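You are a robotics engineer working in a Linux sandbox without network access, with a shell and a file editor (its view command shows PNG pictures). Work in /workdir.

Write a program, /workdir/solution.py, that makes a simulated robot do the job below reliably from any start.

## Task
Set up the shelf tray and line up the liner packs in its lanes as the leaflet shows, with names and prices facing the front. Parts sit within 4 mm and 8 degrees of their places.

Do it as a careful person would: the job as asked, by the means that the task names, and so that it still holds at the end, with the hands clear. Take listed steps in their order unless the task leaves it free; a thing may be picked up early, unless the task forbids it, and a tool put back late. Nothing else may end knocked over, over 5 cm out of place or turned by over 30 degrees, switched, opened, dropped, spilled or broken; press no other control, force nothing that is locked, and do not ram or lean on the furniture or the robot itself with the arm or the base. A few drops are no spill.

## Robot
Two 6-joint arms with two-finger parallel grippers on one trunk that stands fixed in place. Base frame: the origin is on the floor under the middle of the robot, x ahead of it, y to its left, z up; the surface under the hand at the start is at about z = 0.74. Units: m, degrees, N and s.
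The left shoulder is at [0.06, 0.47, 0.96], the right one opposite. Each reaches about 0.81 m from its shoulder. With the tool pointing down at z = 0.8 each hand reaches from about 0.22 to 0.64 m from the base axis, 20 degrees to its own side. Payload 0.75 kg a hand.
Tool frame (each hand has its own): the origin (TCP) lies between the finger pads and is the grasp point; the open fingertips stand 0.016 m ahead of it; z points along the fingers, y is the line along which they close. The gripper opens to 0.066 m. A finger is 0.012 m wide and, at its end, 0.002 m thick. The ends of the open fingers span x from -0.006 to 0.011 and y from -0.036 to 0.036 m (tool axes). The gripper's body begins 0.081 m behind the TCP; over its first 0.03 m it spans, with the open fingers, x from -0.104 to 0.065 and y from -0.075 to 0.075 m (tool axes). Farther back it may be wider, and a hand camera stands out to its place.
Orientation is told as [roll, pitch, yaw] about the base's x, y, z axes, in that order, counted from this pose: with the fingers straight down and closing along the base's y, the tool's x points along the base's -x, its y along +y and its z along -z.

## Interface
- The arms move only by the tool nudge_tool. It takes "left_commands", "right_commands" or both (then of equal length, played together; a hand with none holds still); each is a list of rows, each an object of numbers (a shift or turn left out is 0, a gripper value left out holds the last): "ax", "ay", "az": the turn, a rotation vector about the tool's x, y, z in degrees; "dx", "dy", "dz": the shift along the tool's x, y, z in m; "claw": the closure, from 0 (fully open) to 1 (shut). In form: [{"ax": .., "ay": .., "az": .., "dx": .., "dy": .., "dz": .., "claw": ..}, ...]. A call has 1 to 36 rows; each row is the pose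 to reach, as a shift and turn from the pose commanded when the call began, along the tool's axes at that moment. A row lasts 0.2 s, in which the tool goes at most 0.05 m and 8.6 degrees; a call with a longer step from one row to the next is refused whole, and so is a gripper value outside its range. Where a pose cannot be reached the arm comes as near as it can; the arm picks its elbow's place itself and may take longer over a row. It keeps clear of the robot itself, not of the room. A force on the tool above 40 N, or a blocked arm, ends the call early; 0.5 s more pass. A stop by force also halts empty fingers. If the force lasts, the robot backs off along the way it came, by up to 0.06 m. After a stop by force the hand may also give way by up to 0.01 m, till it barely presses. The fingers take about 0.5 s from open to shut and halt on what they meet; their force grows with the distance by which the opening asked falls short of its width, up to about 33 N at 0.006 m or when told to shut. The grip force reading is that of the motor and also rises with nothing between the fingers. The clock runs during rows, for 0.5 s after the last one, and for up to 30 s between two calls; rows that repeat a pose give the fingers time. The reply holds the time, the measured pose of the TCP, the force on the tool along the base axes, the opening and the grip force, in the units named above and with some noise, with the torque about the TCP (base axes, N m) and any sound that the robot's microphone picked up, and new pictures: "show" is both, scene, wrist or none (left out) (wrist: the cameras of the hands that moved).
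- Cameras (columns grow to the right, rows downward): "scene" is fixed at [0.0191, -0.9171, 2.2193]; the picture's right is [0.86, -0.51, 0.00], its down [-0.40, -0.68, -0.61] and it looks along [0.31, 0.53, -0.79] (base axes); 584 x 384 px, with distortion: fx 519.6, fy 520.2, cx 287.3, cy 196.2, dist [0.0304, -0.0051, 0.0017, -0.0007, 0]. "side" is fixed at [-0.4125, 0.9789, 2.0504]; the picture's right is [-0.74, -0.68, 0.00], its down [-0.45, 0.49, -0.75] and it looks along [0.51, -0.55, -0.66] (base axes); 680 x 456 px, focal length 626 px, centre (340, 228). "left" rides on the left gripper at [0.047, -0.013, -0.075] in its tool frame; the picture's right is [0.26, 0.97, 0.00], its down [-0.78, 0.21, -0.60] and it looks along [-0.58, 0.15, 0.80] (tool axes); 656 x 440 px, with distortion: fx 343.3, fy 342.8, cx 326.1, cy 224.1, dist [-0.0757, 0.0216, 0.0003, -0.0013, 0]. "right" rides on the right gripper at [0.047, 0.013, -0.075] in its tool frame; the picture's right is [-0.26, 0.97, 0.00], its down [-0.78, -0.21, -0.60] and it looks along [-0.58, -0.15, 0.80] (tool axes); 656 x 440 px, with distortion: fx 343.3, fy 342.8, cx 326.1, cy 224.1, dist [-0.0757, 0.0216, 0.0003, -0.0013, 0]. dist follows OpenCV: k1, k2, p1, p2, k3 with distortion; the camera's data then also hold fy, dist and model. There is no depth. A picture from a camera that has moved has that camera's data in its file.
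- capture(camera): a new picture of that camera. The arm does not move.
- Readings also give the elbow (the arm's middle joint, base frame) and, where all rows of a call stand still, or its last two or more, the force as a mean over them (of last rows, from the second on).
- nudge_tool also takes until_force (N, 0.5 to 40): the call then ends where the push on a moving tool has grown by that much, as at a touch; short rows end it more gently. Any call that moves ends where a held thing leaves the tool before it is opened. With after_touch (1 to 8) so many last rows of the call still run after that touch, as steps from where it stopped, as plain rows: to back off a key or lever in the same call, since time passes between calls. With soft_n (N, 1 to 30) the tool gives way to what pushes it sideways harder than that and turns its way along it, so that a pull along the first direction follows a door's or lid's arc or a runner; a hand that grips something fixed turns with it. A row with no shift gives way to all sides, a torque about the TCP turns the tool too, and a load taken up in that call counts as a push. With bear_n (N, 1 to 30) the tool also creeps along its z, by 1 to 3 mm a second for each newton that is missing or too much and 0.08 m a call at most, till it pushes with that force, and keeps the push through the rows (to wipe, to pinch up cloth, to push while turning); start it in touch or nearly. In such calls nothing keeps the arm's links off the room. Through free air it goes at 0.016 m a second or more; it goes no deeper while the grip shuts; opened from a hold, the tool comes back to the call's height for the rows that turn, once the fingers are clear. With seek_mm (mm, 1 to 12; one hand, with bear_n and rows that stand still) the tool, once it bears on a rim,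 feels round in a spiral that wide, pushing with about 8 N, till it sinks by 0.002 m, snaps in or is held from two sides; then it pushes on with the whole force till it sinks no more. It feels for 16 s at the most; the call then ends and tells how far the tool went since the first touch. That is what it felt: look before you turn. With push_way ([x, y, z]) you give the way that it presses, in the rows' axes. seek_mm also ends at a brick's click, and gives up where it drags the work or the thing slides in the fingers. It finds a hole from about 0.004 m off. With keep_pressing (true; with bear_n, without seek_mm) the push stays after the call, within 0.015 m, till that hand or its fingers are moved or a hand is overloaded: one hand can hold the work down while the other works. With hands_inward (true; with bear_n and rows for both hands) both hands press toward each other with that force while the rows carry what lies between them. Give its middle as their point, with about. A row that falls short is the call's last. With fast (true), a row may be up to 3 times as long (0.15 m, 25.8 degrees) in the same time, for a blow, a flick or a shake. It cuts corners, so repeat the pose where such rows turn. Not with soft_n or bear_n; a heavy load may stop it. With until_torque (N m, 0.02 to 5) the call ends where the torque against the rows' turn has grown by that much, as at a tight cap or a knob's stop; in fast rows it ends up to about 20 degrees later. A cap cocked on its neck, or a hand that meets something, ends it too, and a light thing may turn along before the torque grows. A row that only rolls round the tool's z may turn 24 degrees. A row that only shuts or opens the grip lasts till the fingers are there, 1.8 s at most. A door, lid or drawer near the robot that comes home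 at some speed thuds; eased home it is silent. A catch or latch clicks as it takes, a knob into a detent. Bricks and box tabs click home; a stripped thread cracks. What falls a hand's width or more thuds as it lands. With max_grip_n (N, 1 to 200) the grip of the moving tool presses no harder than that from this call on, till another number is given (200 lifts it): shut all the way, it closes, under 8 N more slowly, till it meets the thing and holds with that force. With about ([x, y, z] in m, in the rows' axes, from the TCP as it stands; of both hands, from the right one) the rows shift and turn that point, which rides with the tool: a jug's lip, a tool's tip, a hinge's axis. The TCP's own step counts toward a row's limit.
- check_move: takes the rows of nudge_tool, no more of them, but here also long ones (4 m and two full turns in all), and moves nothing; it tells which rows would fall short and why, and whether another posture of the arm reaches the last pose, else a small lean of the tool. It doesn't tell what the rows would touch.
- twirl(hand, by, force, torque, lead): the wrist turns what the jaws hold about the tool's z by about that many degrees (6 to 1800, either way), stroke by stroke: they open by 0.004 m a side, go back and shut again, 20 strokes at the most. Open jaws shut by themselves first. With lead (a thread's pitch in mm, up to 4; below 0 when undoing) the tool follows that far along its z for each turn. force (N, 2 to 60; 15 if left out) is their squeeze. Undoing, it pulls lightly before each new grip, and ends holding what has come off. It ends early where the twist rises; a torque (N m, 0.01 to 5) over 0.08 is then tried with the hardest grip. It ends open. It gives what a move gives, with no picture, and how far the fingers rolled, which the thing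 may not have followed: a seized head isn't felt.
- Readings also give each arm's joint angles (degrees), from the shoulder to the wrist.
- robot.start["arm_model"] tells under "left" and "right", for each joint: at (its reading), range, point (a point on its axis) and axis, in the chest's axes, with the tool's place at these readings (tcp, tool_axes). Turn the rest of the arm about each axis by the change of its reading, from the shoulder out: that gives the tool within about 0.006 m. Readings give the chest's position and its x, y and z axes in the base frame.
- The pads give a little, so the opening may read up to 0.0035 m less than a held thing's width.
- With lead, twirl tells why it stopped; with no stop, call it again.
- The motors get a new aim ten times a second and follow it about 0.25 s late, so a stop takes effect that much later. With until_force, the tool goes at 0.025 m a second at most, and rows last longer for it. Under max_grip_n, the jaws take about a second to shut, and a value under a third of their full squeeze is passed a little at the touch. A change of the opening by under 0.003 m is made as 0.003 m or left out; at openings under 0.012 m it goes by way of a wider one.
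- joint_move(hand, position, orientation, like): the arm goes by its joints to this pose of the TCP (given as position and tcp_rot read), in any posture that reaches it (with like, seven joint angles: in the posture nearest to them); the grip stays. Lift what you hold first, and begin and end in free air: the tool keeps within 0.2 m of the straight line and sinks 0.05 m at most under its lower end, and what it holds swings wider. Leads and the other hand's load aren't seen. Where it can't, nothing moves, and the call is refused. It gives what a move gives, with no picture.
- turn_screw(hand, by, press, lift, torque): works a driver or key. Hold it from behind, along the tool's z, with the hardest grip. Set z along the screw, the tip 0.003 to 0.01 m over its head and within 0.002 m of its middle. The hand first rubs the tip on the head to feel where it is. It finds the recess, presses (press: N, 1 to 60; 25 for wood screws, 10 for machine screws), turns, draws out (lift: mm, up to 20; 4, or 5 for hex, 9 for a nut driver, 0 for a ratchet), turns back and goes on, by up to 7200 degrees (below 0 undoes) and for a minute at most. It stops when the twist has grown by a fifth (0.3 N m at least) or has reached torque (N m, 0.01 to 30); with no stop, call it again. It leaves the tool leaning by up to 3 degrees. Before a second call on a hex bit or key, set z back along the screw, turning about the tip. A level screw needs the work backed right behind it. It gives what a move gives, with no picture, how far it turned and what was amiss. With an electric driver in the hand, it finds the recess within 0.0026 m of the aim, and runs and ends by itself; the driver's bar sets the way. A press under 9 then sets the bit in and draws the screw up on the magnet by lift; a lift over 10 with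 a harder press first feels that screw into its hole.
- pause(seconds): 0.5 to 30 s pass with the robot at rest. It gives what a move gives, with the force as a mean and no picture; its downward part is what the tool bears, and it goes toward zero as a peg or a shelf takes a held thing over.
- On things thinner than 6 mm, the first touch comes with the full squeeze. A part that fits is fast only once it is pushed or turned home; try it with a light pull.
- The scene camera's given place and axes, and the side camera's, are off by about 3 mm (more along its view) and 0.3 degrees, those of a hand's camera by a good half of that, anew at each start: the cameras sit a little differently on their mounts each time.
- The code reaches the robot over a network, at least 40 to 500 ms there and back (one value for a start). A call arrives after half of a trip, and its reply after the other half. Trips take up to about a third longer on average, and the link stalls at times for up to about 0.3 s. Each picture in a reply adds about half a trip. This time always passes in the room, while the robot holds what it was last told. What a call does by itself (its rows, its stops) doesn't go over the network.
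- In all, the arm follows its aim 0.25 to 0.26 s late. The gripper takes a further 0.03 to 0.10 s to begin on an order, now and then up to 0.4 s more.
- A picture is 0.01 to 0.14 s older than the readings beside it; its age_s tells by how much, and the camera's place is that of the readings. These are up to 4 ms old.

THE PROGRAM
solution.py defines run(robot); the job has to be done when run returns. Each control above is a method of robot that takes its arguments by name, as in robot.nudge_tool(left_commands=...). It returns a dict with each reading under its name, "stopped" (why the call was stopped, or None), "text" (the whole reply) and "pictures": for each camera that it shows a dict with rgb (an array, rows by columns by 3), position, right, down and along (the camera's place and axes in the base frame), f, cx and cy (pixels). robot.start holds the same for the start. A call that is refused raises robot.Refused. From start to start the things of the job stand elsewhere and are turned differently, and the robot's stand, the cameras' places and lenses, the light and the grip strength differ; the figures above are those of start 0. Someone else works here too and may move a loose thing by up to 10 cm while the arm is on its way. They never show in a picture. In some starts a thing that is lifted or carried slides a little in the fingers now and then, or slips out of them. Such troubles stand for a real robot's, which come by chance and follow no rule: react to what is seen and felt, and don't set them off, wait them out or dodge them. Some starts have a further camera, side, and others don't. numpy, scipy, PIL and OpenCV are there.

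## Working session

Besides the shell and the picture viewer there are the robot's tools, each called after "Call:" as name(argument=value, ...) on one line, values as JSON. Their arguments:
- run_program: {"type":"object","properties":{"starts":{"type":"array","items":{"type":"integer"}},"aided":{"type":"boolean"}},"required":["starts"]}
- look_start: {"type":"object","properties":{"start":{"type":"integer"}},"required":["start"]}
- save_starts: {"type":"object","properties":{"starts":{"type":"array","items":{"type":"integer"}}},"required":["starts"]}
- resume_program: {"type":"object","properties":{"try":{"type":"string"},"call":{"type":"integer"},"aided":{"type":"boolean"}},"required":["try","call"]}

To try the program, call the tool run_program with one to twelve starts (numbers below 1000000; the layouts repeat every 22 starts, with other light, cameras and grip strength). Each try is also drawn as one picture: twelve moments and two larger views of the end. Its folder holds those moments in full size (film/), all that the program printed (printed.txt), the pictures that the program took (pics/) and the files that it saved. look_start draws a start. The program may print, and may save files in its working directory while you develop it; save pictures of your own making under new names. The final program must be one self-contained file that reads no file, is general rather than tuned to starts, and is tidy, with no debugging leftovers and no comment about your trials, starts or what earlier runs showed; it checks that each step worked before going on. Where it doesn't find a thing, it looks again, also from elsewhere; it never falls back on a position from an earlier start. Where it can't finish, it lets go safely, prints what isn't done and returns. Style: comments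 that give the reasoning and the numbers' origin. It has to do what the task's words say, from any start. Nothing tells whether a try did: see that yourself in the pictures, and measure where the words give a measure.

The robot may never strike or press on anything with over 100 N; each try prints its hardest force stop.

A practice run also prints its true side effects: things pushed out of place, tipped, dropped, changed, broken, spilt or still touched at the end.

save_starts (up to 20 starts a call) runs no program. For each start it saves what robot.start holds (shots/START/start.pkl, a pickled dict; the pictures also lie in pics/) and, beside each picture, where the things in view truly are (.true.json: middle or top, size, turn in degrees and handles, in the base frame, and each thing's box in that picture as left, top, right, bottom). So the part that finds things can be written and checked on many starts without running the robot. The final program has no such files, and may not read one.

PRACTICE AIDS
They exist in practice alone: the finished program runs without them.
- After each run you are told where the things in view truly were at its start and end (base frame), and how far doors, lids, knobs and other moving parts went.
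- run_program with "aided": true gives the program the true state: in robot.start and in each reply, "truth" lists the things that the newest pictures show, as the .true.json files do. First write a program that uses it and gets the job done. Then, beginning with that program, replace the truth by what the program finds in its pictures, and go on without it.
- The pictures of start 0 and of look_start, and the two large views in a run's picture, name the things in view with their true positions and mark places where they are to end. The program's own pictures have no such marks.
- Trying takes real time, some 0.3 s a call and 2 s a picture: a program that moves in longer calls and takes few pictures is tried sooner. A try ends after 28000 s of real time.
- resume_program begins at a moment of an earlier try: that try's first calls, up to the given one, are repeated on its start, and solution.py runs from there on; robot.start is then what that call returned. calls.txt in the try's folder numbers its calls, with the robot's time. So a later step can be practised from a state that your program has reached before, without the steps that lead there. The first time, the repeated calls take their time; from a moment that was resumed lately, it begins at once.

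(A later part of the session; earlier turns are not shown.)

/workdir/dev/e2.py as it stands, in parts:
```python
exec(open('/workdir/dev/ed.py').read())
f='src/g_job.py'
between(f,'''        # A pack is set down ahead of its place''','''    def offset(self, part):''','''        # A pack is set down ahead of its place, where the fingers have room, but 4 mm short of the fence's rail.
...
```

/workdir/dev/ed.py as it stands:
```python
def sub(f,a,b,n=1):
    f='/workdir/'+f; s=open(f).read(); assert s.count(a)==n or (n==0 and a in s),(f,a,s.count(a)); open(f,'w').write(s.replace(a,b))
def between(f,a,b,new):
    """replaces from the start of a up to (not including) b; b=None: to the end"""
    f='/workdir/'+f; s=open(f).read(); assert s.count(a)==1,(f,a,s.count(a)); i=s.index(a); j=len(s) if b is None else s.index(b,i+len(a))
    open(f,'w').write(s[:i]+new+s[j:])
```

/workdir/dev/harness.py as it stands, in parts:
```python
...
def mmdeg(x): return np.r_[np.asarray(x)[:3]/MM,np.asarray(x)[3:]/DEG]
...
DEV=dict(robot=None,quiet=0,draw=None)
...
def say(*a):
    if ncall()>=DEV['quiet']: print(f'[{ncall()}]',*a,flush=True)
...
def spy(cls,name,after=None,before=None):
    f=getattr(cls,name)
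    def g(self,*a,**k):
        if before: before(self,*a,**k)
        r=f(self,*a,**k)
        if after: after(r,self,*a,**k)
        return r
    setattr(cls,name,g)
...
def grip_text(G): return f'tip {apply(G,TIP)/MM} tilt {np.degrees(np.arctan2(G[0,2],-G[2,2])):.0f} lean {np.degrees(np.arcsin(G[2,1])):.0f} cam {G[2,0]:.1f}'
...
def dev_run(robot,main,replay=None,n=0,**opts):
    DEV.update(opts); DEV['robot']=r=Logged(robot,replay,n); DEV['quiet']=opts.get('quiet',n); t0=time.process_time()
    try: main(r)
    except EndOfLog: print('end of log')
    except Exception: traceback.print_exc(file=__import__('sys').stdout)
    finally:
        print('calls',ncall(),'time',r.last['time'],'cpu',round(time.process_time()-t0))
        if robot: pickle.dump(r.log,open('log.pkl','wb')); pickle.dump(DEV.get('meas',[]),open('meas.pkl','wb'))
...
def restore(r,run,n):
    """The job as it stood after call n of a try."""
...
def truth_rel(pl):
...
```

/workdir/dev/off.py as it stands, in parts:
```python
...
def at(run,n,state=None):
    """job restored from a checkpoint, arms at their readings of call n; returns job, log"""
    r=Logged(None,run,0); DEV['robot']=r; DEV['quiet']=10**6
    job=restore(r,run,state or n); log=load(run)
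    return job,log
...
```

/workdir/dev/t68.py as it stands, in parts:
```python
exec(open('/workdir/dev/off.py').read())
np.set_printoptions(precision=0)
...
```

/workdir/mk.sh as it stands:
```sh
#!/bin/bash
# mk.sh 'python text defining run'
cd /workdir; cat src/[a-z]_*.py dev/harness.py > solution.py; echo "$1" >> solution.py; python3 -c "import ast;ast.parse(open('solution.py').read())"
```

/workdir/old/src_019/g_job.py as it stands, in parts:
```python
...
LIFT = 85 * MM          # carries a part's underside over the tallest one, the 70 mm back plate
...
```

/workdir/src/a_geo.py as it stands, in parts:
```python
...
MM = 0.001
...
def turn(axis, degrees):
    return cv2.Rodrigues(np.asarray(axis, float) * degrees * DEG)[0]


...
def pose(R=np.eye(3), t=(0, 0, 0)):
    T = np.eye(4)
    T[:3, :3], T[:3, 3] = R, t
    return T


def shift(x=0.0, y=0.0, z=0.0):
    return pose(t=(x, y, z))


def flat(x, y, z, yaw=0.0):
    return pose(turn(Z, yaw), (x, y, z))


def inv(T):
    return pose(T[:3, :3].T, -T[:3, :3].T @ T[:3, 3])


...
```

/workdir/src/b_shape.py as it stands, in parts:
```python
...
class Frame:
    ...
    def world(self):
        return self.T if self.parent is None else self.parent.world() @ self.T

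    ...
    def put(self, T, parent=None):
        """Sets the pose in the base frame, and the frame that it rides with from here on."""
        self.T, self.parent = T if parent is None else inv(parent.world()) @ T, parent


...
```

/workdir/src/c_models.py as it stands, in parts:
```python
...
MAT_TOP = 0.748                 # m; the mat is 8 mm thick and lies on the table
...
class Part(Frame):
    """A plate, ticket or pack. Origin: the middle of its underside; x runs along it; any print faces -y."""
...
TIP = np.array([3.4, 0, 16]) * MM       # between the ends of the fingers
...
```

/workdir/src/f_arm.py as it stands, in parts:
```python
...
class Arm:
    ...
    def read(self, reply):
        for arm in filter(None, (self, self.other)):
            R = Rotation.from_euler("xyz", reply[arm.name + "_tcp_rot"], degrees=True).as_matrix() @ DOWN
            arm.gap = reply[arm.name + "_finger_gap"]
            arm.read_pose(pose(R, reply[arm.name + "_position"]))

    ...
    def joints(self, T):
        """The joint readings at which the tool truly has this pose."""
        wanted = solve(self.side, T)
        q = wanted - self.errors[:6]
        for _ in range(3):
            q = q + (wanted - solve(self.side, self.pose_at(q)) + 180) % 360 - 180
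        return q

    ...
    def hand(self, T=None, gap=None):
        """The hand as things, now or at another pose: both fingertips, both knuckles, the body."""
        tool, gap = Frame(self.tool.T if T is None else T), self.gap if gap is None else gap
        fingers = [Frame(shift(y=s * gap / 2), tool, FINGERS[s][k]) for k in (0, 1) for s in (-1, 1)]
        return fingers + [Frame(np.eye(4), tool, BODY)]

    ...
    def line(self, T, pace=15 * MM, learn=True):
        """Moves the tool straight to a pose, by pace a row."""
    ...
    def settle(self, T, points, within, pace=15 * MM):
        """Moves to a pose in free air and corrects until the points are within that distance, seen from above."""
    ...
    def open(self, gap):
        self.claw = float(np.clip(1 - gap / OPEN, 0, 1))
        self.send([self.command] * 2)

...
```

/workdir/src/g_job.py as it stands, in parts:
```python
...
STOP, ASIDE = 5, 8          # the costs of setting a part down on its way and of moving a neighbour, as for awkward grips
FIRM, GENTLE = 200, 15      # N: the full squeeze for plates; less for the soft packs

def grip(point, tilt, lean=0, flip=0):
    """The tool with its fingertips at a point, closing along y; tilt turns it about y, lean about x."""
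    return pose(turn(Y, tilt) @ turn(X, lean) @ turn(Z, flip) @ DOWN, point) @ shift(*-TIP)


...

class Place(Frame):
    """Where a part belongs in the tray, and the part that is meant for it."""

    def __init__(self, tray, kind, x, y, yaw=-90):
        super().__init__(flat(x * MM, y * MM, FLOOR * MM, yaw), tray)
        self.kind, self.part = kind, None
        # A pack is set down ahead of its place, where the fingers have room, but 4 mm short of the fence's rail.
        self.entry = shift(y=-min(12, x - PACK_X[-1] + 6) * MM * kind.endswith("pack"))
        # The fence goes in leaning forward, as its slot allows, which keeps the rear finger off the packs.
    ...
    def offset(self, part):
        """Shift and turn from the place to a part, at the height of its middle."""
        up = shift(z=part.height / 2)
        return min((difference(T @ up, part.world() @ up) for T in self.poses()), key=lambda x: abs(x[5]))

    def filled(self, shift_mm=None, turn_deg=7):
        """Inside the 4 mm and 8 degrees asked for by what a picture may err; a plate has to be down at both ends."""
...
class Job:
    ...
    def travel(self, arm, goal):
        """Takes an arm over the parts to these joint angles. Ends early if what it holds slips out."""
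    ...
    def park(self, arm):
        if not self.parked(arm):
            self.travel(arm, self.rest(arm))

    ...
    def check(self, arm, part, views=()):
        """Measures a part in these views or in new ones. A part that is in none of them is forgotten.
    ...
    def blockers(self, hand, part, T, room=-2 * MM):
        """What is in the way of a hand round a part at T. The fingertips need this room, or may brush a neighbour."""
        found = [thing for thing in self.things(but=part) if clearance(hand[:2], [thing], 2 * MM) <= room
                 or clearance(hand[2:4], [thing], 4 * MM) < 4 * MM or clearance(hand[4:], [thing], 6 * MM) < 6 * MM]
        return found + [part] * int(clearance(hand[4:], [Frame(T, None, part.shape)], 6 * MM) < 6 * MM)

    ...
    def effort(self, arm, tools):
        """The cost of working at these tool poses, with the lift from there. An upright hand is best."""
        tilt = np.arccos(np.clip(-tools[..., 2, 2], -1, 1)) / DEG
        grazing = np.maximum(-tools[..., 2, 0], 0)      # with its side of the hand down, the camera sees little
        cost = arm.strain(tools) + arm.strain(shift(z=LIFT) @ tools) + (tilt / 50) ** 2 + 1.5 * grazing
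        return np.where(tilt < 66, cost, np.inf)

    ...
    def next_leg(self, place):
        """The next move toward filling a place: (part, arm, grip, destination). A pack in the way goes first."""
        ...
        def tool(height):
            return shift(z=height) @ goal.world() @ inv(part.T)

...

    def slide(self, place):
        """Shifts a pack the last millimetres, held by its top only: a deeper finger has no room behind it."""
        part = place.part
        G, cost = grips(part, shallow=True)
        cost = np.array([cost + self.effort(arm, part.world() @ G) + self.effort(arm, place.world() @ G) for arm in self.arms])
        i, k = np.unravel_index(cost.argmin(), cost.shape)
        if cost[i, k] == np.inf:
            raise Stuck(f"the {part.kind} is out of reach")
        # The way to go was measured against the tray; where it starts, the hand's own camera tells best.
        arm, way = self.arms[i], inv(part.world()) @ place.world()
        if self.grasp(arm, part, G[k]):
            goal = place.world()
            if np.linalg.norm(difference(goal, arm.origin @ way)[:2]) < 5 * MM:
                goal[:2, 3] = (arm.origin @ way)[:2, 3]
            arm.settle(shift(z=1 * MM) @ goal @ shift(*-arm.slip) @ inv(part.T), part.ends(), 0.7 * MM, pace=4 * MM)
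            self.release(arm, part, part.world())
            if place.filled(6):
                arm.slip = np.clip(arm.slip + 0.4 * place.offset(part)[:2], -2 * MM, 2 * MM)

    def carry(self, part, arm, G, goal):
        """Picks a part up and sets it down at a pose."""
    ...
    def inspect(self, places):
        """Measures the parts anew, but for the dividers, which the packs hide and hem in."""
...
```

```bash
cd /workdir; cat > dev/t69.py <<'EOF'
exec(open('/workdir/dev/off.py').read())
np.set_printoptions(precision=0)
job,log=at('026_start9',316)
def pushers(pack):
    L=[(flip,tilt,lean) for flip, least in ((0, 24), (180, 12)) for tilt in range(least, 49, 4) for lean in (0,-8,8,-16,16)]
    return L,np.array([flat(0, -pack.thickness / 2 - 4.5 * MM, 30*MM, 90) @ pose(turn(X,lean))@grip((0,0,0), -tilt, 0, flip) for flip,tilt,lean in L])
for y0 in(.05,0,-.05):
    job.tray.T=flat(.428,y0,MAT_TOP)
    job.parts=[p.part for p in job.places[:4]]
    for pl in job.places[4:12]:
        P=Part(pl.kind,pl.world()@pl.entry);P.put(P.T,job.tray);job.parts.append(P)
        L,G=pushers(P);out=[]
        for arm in job.arms:
            c=job.effort(arm,P.world()@G)+job.effort(arm,pl.world()@G)
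            for lean in(0,99):
                k=next((k for k in np.argsort(c) if c[k]<np.inf and abs(L[k][2])<=lean and not job.blockers(arm.hand(P.world()@shift(y=-.005)@G[k],.034),P,P.world(),2*MM) and not job.blockers(arm.hand(pl.world()@G[k],.034),P,pl.world(),2*MM)),None)
                out.append('-' if k is None else f'{L[k]} {c[k]:.1f} q3={arm.joints(pl.world()@G[k])[2]:.0f}')
        print(y0,pl.kind[:4],pl.world()[:2,3]/MM,*[o.ljust(28) for o in out])
        P.put(pl.world(),job.tray)
EOF
python3 dev/t69.py
```

```text
0.05 plai [525.  94.] -                            -                            -                            -                           
0.05 plai [466.  94.] -                            -                            -                            -                           
0.05 plai [407.  94.] -                            -                            -                            -                           
0.05 plai [347.  94.] -                            -                            -                            -                           
0.05 rose [525.   6.] -                            -                            -                            -                           
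0.05 rose [466.   6.] -                            -                            -                            -                           
0.05 rose [407.   6.] -                            -                            -                            -                           
0.05 rose [347.   6.] -                            -                            -                            -                           
0 plai [525.  44.] -                            -                            -                            -                           
0 plai [466.  44.] -                            -                            -                            -                           
0 plai [407.  44.] -                            -                            -                            -                           
0 plai [347.  44.] -                            -                            -                            -                           
0 rose [525. -44.] -                            -                            -                            -                           
0 rose [466. -44.] -                            -                            -                            -                           
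0 rose [407. -44.] -                            -                            -                            -                           
0 rose [347. -44.] -                            -                            -                            -                           
-0.05 plai [525.  -6.] -                            -                            -                            -                           
-0.05 plai [466.  -6.] -                            -                            -                            -                           
-0.05 plai [407.  -6.] -                            -                            -                            -                           
-0.05 plai [347.  -6.] -                            -                            -                            -                           
-0.05 rose [525. -94.] -                            -                            -                            -                           
-0.05 rose [466. -94.] -                            -                            -                            -                           
-0.05 rose [407. -94.] -                            -                            -                            -                           
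-0.05 rose [347. -94.] -                            -                            -                            -                           
```

```bash
cd /workdir; sed -i 's/,2\*MM)/,1.5*MM)/g' dev/t69.py; python3 dev/t69.py
```

```text
0.05 plai [525.  94.] (180, 12, 0) 0.1 q3=65       (180, 12, 0) 0.1 q3=65       -                            -                           
0.05 plai [466.  94.] (180, 12, 0) 0.1 q3=80       (180, 12, 0) 0.1 q3=80       -                            (180, 32, 16) 5.0 q3=45     
0.05 plai [407.  94.] (180, 12, 0) 0.1 q3=92       (180, 12, 0) 0.1 q3=92       -                            (180, 24, 16) 0.7 q3=55     
0.05 plai [347.  94.] (0, 24, 0) 1.7 q3=105        (0, 24, 0) 1.7 q3=105        -                            (0, 24, 16) 1.8 q3=64       
0.05 rose [525.   6.] (180, 28, 0) 1.3 q3=51       (180, 16, -16) 0.4 q3=60     (0, 36, 0) 3.7 q3=49         (180, 20, 16) 0.5 q3=58     
0.05 rose [466.   6.] (180, 16, 0) 0.3 q3=56       (180, 12, -8) 0.2 q3=63      (180, 24, 0) 0.5 q3=56       (180, 12, 8) 0.2 q3=57      
0.05 rose [407.   6.] (180, 12, 0) 0.1 q3=67       (180, 12, 0) 0.1 q3=67       (180, 12, 0) 0.1 q3=60       (180, 12, 0) 0.1 q3=60      
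0.05 rose [347.   6.] (0, 24, 0) 1.7 q3=82         (0, 24, 0) 1.7 q3=82         (0, 24, 0) 1.7 q3=76         (0, 24, 0) 1.7 q3=76        
0 plai [525.  44.] (180, 20, 0) 0.3 q3=58       (180, 12, -8) 0.2 q3=59      -                            (180, 28, 16) 1.8 q3=49     
0 plai [466.  44.] (180, 12, 0) 0.1 q3=66       (180, 12, 0) 0.1 q3=66       (180, 40, 0) 1.7 q3=51       (180, 16, 16) 0.4 q3=57     
0 plai [407.  44.] (180, 12, 0) 0.1 q3=79       (180, 12, 0) 0.1 q3=79       (180, 28, 0) 0.7 q3=55       (180, 12, 8) 0.2 q3=56      
0 plai [347.  44.] (0, 24, 0) 1.7 q3=93         (0, 24, 0) 1.7 q3=93         (0, 24, 0) 1.7 q3=62         (0, 24, 0) 1.7 q3=62        
0 rose [525. -44.] -                            -                            (180, 20, 0) 0.4 q3=56       (180, 12, 8) 0.2 q3=57      
0 rose [466. -44.] (180, 36, 0) 1.4 q3=52       (180, 16, -16) 0.4 q3=59     (180, 12, 0) 0.1 q3=64       (180, 12, 0) 0.1 q3=64      
0 rose [407. -44.] (180, 24, 0) 0.5 q3=56       (180, 12, -8) 0.2 q3=59      (180, 12, 0) 0.1 q3=77       (180, 12, 0) 0.1 q3=77      
0 rose [347. -44.] (0, 24, 0) 1.7 q3=65         (0, 24, 0) 1.7 q3=65         (0, 24, 0) 1.7 q3=91         (0, 24, 0) 1.7 q3=91        
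-0.05 plai [525.  -6.] (180, 32, 0) 1.6 q3=50       (180, 16, -16) 0.5 q3=56     (180, 32, 0) 1.0 q3=53       (180, 16, 16) 0.4 q3=58     
-0.05 plai [466.  -6.] (180, 20, 0) 0.4 q3=55       (180, 12, -8) 0.2 q3=59      (180, 20, 0) 0.3 q3=58       (180, 12, 8) 0.2 q3=61      
-0.05 plai [407.  -6.] (180, 12, 0) 0.1 q3=63       (180, 12, 0) 0.1 q3=63       (180, 12, 0) 0.1 q3=64       (180, 12, 0) 0.1 q3=64      
-0.05 plai [347.  -6.] (0, 24, 0) 1.7 q3=78         (0, 24, 0) 1.7 q3=78         (0, 24, 0) 1.7 q3=80         (0, 24, 0) 1.7 q3=80        
-0.05 rose [525. -94.] -                            -                            (180, 12, 0) 0.1 q3=63       (180, 12, 0) 0.1 q3=63      
-0.05 rose [466. -94.] -                            -                            (180, 12, 0) 0.1 q3=79       (180, 12, 0) 0.1 q3=79      
-0.05 rose [407. -94.] -                            (180, 16, -16) 0.9 q3=53     (180, 12, 0) 0.1 q3=90       (180, 12, 0) 0.1 q3=90      
-0.05 rose [347. -94.] -                            (0, 24, -16) 1.8 q3=67       (0, 24, 0) 1.7 q3=104        (0, 24, 0) 1.7 q3=104       
```

```bash
cd /workdir; cat > /tmp/e.py <<'EOF'
exec(open('/workdir/dev/ed.py').read())
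f='src/g_job.py'
sub(f,'''class Place(Frame):''','''def pushers(pack):
    """Ways to set both fingertips against a pack's front, halfway up; tilted, so that the wedges stay off it."""
    return np.array([flat(0, -pack.thickness / 2 - 4.5 * MM, pack.height / 2, 90) @ grip((0, 0, 0), -tilt, 0, flip)
                     for flip, least in ((0, 24), (180, 12)) for tilt in range(least, 41, 4)])


class Place(Frame):''')
sub(f,'''    def slide(self, place):''','''    def easiest(self, G, start, goal):
        """The arms and grips that reach a thing at both poses, the easiest first."""
        cost = np.array([self.effort(arm, start @ G) + self.effort(arm, goal @ G) for arm in self.arms])
        return [(self.arms[i], G[k]) for i, k in zip(*np.unravel_index(np.argsort(cost, None), cost.shape)) if cost[i, k] < np.inf]

    def pusher(self, place):
        """The arm and grip to push a pack with, if there is room in front of it."""
        part, T = place.part, place.part.world()
        return next(((arm, G) for arm, G in self.easiest(pushers(part), T, place.world())
                     if not self.blockers(arm.hand(T @ shift(y=-7 * MM) @ G, SPREAD), part, T, 1.5 * MM)), None)

    def push(self, place, arm, G):
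        """Pushes a pack back into its place. Both fingertips square it, and their friction steers it sideways."""
        part, back = place.part, shift(*-7 * MM * place.world()[:3, 1])
        touch = part.world() @ G
        self.park(arm.other)
        # A push can't be taken back. The first one stops well short and tells exactly where the fingers meet the pack.
        for short in (3 * MM, 0.4 * MM, 0.4 * MM):
            if place.offset(part)[1] > -short - 0.8 * MM:
                continue
            aim = place.world() @ shift(y=-short)
            arm.open(SPREAD)
            self.travel(arm, arm.joints(shift(z=LIFT) @ back @ touch))
            arm.line(shift(z=0.04) @ back @ touch)
            if arm.settle(back @ touch, TIP[None], 1.5 * MM, pace=8 * MM):
                arm.line(touch, pace=4 * MM)
                arm.line(aim @ inv(part.world()) @ touch, pace=3 * MM)
                touch = arm.tool.T
                part.put(aim, self.tray)
                arm.line(back @ touch)
            arm.line(shift(z=LIFT) @ arm.tool.T)
            if not self.check(arm, part):
                return

    def slide(self, place):''')
sub(f,'''FIRM, GENTLE =''','''SPREAD = 34 * MM        # the fingers' opening for pushing a pack: on its flat front, and clear of the dividers
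FIRM, GENTLE =''')
EOF
python3 /tmp/e.py; cat > /tmp/m.py <<'EOF'
def main(r):
    job=restore(r,"026_start9",316)
    rng=np.random.default_rng(5)
    for place in job.places[4:12]:
        place.entry=place.entry@flat(rng.choice([-2,0,2])*MM,0,0,rng.choice([-2,0,2]))
        while not place.filled(25,15): job.carry(*job.next_leg(place))
        say('SET',mmdeg(place.offset(place.part)))
        job.push(place,*job.pusher(place))
        say('DONE',place.kind,mmdeg(place.offset(place.part)),truth_rel(place))
    job.inspect(job.places[:12])
spy(Job,'check',lambda r,s,arm,p,*a: [say('    check',arm.name[0],mmdeg(pl.offset(p))) for pl in s.places if pl.part is p])
spy(Job,'push',before=lambda s,pl,arm,G: (say('push',arm.name,grip_text(G)),DEV.update(lines=1)),after=lambda *a:DEV.update(lines=0))
def run(robot): dev_run(robot,main,replay="026_start9",n=0,bad=1)
EOF
./mk.sh "$(cat /tmp/m.py)"; ls runs/026_start9/states
```

```text
100.pkl
118.pkl
171.pkl
222.pkl
268.pkl
316.pkl
355.pkl
396.pkl
439.pkl
480.pkl
531.pkl
571.pkl
612.pkl
682.pkl
703.pkl
725.pkl
746.pkl
771.pkl
796.pkl
```

Call:
resume_program(try="026_start9", call=316, aided=true)

```text
start 9: the program ran to its end; ended at 1651 s after 358 calls; force stops 0; side effects: none; picture: runs/027_start9/film.png
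truly, at the start (base frame, m): lane divider middle [0.588, -0.11, 0.769], turned -90.0 degrees; lane divider middle [0.588, -0.16, 0.769], turned -90.0 degrees; lane divider middle [0.588, -0.21, 0.769], turned -90.0 degrees; tall back plate middle [0.588, -0.264, 0.783], turned 0.0 degrees; low front fence middle [0.588, -0.32, 0.767], turned 0.0 degrees; plain liner pack middle [0.658, 0.425, 0.778], turned -86.0 degrees; plain liner pack middle [0.633, 0.197, 0.778], turned -174.0 degrees; plain liner pack middle [0.553, 0.32, 0.778], turned -90.0 degrees; plain liner pack middle [0.448, 0.32, 0.778], turned -93.0 degrees; price ticket middle [0.418, -0.26, 0.766], turned -90.0 degrees; rose liner pack middle [0.647, 0.301, 0.778], turned -177.0 degrees; rose liner pack middle [0.553, 0.425, 0.778], turned -92.0 degrees; rose liner pack middle [0.553, 0.215, 0.778], turned -91.0 degrees; rose liner pack middle [0.448, 0.215, 0.778], turned -96.0 degrees; price ticket middle [0.418, -0.15, 0.766], turned -90.0 degrees; shelf tray middle [0.55, 0.05, 0.757], turned -90.0 degrees
truly, at the end (base frame, m): lane divider middle [0.439, 0.052, 0.775], turned -90.0 degrees; lane divider middle [0.439, -0.037, 0.775], turned -90.0 degrees; lane divider middle [0.438, 0.14, 0.775], turned -90.0 degrees; tall back plate middle [0.567, 0.053, 0.789], turned 90.0 degrees; low front fence middle [0.588, -0.32, 0.767], turned 0.0 degrees; plain liner pack middle [0.348, 0.095, 0.784], turned -89.0 degrees; plain liner pack middle [0.408, 0.095, 0.784], turned -90.0 degrees; plain liner pack middle [0.466, 0.098, 0.784], turned -89.0 degrees; plain liner pack middle [0.525, 0.096, 0.784], turned -89.0 degrees; price ticket middle [0.418, -0.26, 0.766], turned -90.0 degrees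; rose liner pack middle [0.349, 0.007, 0.784], turned -90.0 degrees; rose liner pack middle [0.409, 0.008, 0.784], turned -90.0 degrees; rose liner pack middle [0.527, 0.007, 0.784], turned -89.0 degrees; rose liner pack middle [0.467, 0.01, 0.784], turned -89.0 degrees; price ticket middle [0.418, -0.15, 0.766], turned -90.0 degrees; shelf tray middle [0.43, 0.052, 0.757], turned -90.0 degrees
-0.  -0. ] F [1.5, -6.1, -1.0]
[642]     check l [ 0.3 -1.6 -0.8  0.  -0.   0.5]
[645]       line l z 76 miss [ 0.2 -0.5  1. ] [-0.2 -0.1  0.2] F [0.9, -2.4, -1.3]
[646]       line l z 36 miss [ 0.  -0.2  1.1] [-0.3 -0.1 -0.2] F [1.7, -2.9, -1.2]
[647]       line l z 36 miss [ 0.4  1.8 -0.5] [ 0.1 -0.1  0.3] F [2.1, -2.8, -1.0]
[648]       line l z 37 miss [ 0.1 -0.2 -0.4] [-0.1 -0.  -0.2] F [-0.1, 3.0, -2.3]
[649]       line l z 36 miss [ 1.   0.5 -0.8] [0.  0.2 0.1] F [4.0, -12.6, -2.5]
[650]       line l z 121 miss [-0.1  0.5 -0.2] [ 0.2 -0.  -0.1] F [2.1, -6.3, 0.4]
[653]     check l [ 0.1 -1.  -0.6 -0.1 -0.  -0.2]
[653] DONE rose pack [ 0.1 -1.  -0.6 -0.1 -0.  -0.2] TRUE [ 0.8 -0.4  1. ] yaw -90.0 tilt 0
[657]     fit back plate BAD 0.53 n=30 moved [-0.6  1.   0.1 -1.2  0.  -0.1] sd [1.6 1.3 0.5 1.2 0.2 0.3]
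[657]     check l [-3.7  1.9  2.2 -5.3 -5.9  0.3]
[659]     check l [ 0.4 -1.5 -0.4 -0.  -0.  -0.1]
[661]     check l [-1.6 -1.5 -0.6 -0.  -0.  -0.3]
[663]     check l [ 0.5 -0.5 -0.4  0.  -0.  -1. ]
[665]     check l [ 0.2 -0.9 -0.3  0.  -0.1  0.1]
[668]     check l [ 2.1  0.5 -0.5  0.  -0.   0.1]
[670]     check l [-1.6 -1.4 -0.4 -0.  -0.1  0.3]
[672]     check l [-1.2  0.2 -0.5  0.  -0.1  0.2]
[674]     check l [ 0.5 -1.  -0.6  0.  -0.1 -0.5]
[674] INSPECT back plate False [-3.7  1.9  2.2 -5.3 -5.9  0.3] TRUE [-1.  -0.9  0.5] yaw 90.0 tilt 0
[674] INSPECT divider True [ 0.6  0.3  0.4  1.5 -0.1  0.2] TRUE [ 0.  -0.4  0.5] yaw -90.0 tilt 0
[674] INSPECT divider True [ 0.7 -0.3  0.4 -2.   0.   0.1] TRUE [1.  0.  0.5] yaw -90.0 tilt 0
[674] INSPECT divider True [ 0.7 -3.  -0.6  3.2  0.1  0. ] TRUE [ 1.  -0.6  0.5] yaw -90.0 tilt 5
[674] INSPECT plain pack True [ 0.4 -1.5 -0.4 -0.  -0.  -0.1] TRUE [ 0.2 -2.   1. ] yaw -89.0 tilt 0
[674] INSPECT plain pack True [-1.6 -1.5 -0.6 -0.  -0.  -0.3] TRUE [-1.8 -1.8  1. ] yaw -89.0 tilt 0
[674] INSPECT plain pack True [ 0.5 -0.5 -0.4  0.  -0.  -1. ] TRUE [ 1.2 -0.6  1. ] yaw -90.0 tilt 0
[674] INSPECT plain pack True [ 0.2 -0.9 -0.3  0.  -0.1  0.1] TRUE [ 1.2 -1.4  1. ] yaw -89.0 tilt 0
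[674] INSPECT rose pack True [ 2.1  0.5 -0.5  0.  -0.   0.1] TRUE [ 0.8 -0.   1. ] yaw -89.0 tilt 0
[674] INSPECT rose pack True [-1.6 -1.4 -0.4 -0.  -0.1  0.3] TRUE [-2.2 -0.8  1. ] yaw -89.0 tilt 0
[674] INSPECT rose pack True [-1.2  0.2 -0.5  0.  -0.1  0.2] TRUE [-0.2  0.4  1. ] yaw -90.0 tilt 0
[674] INSPECT rose pack True [ 0.5 -1.  -0.6  0.  -0.1 -0.5] TRUE [ 0.8 -0.4  1. ] yaw -90.0 tilt 0
calls 674 time 1650.9 cpu 19
```

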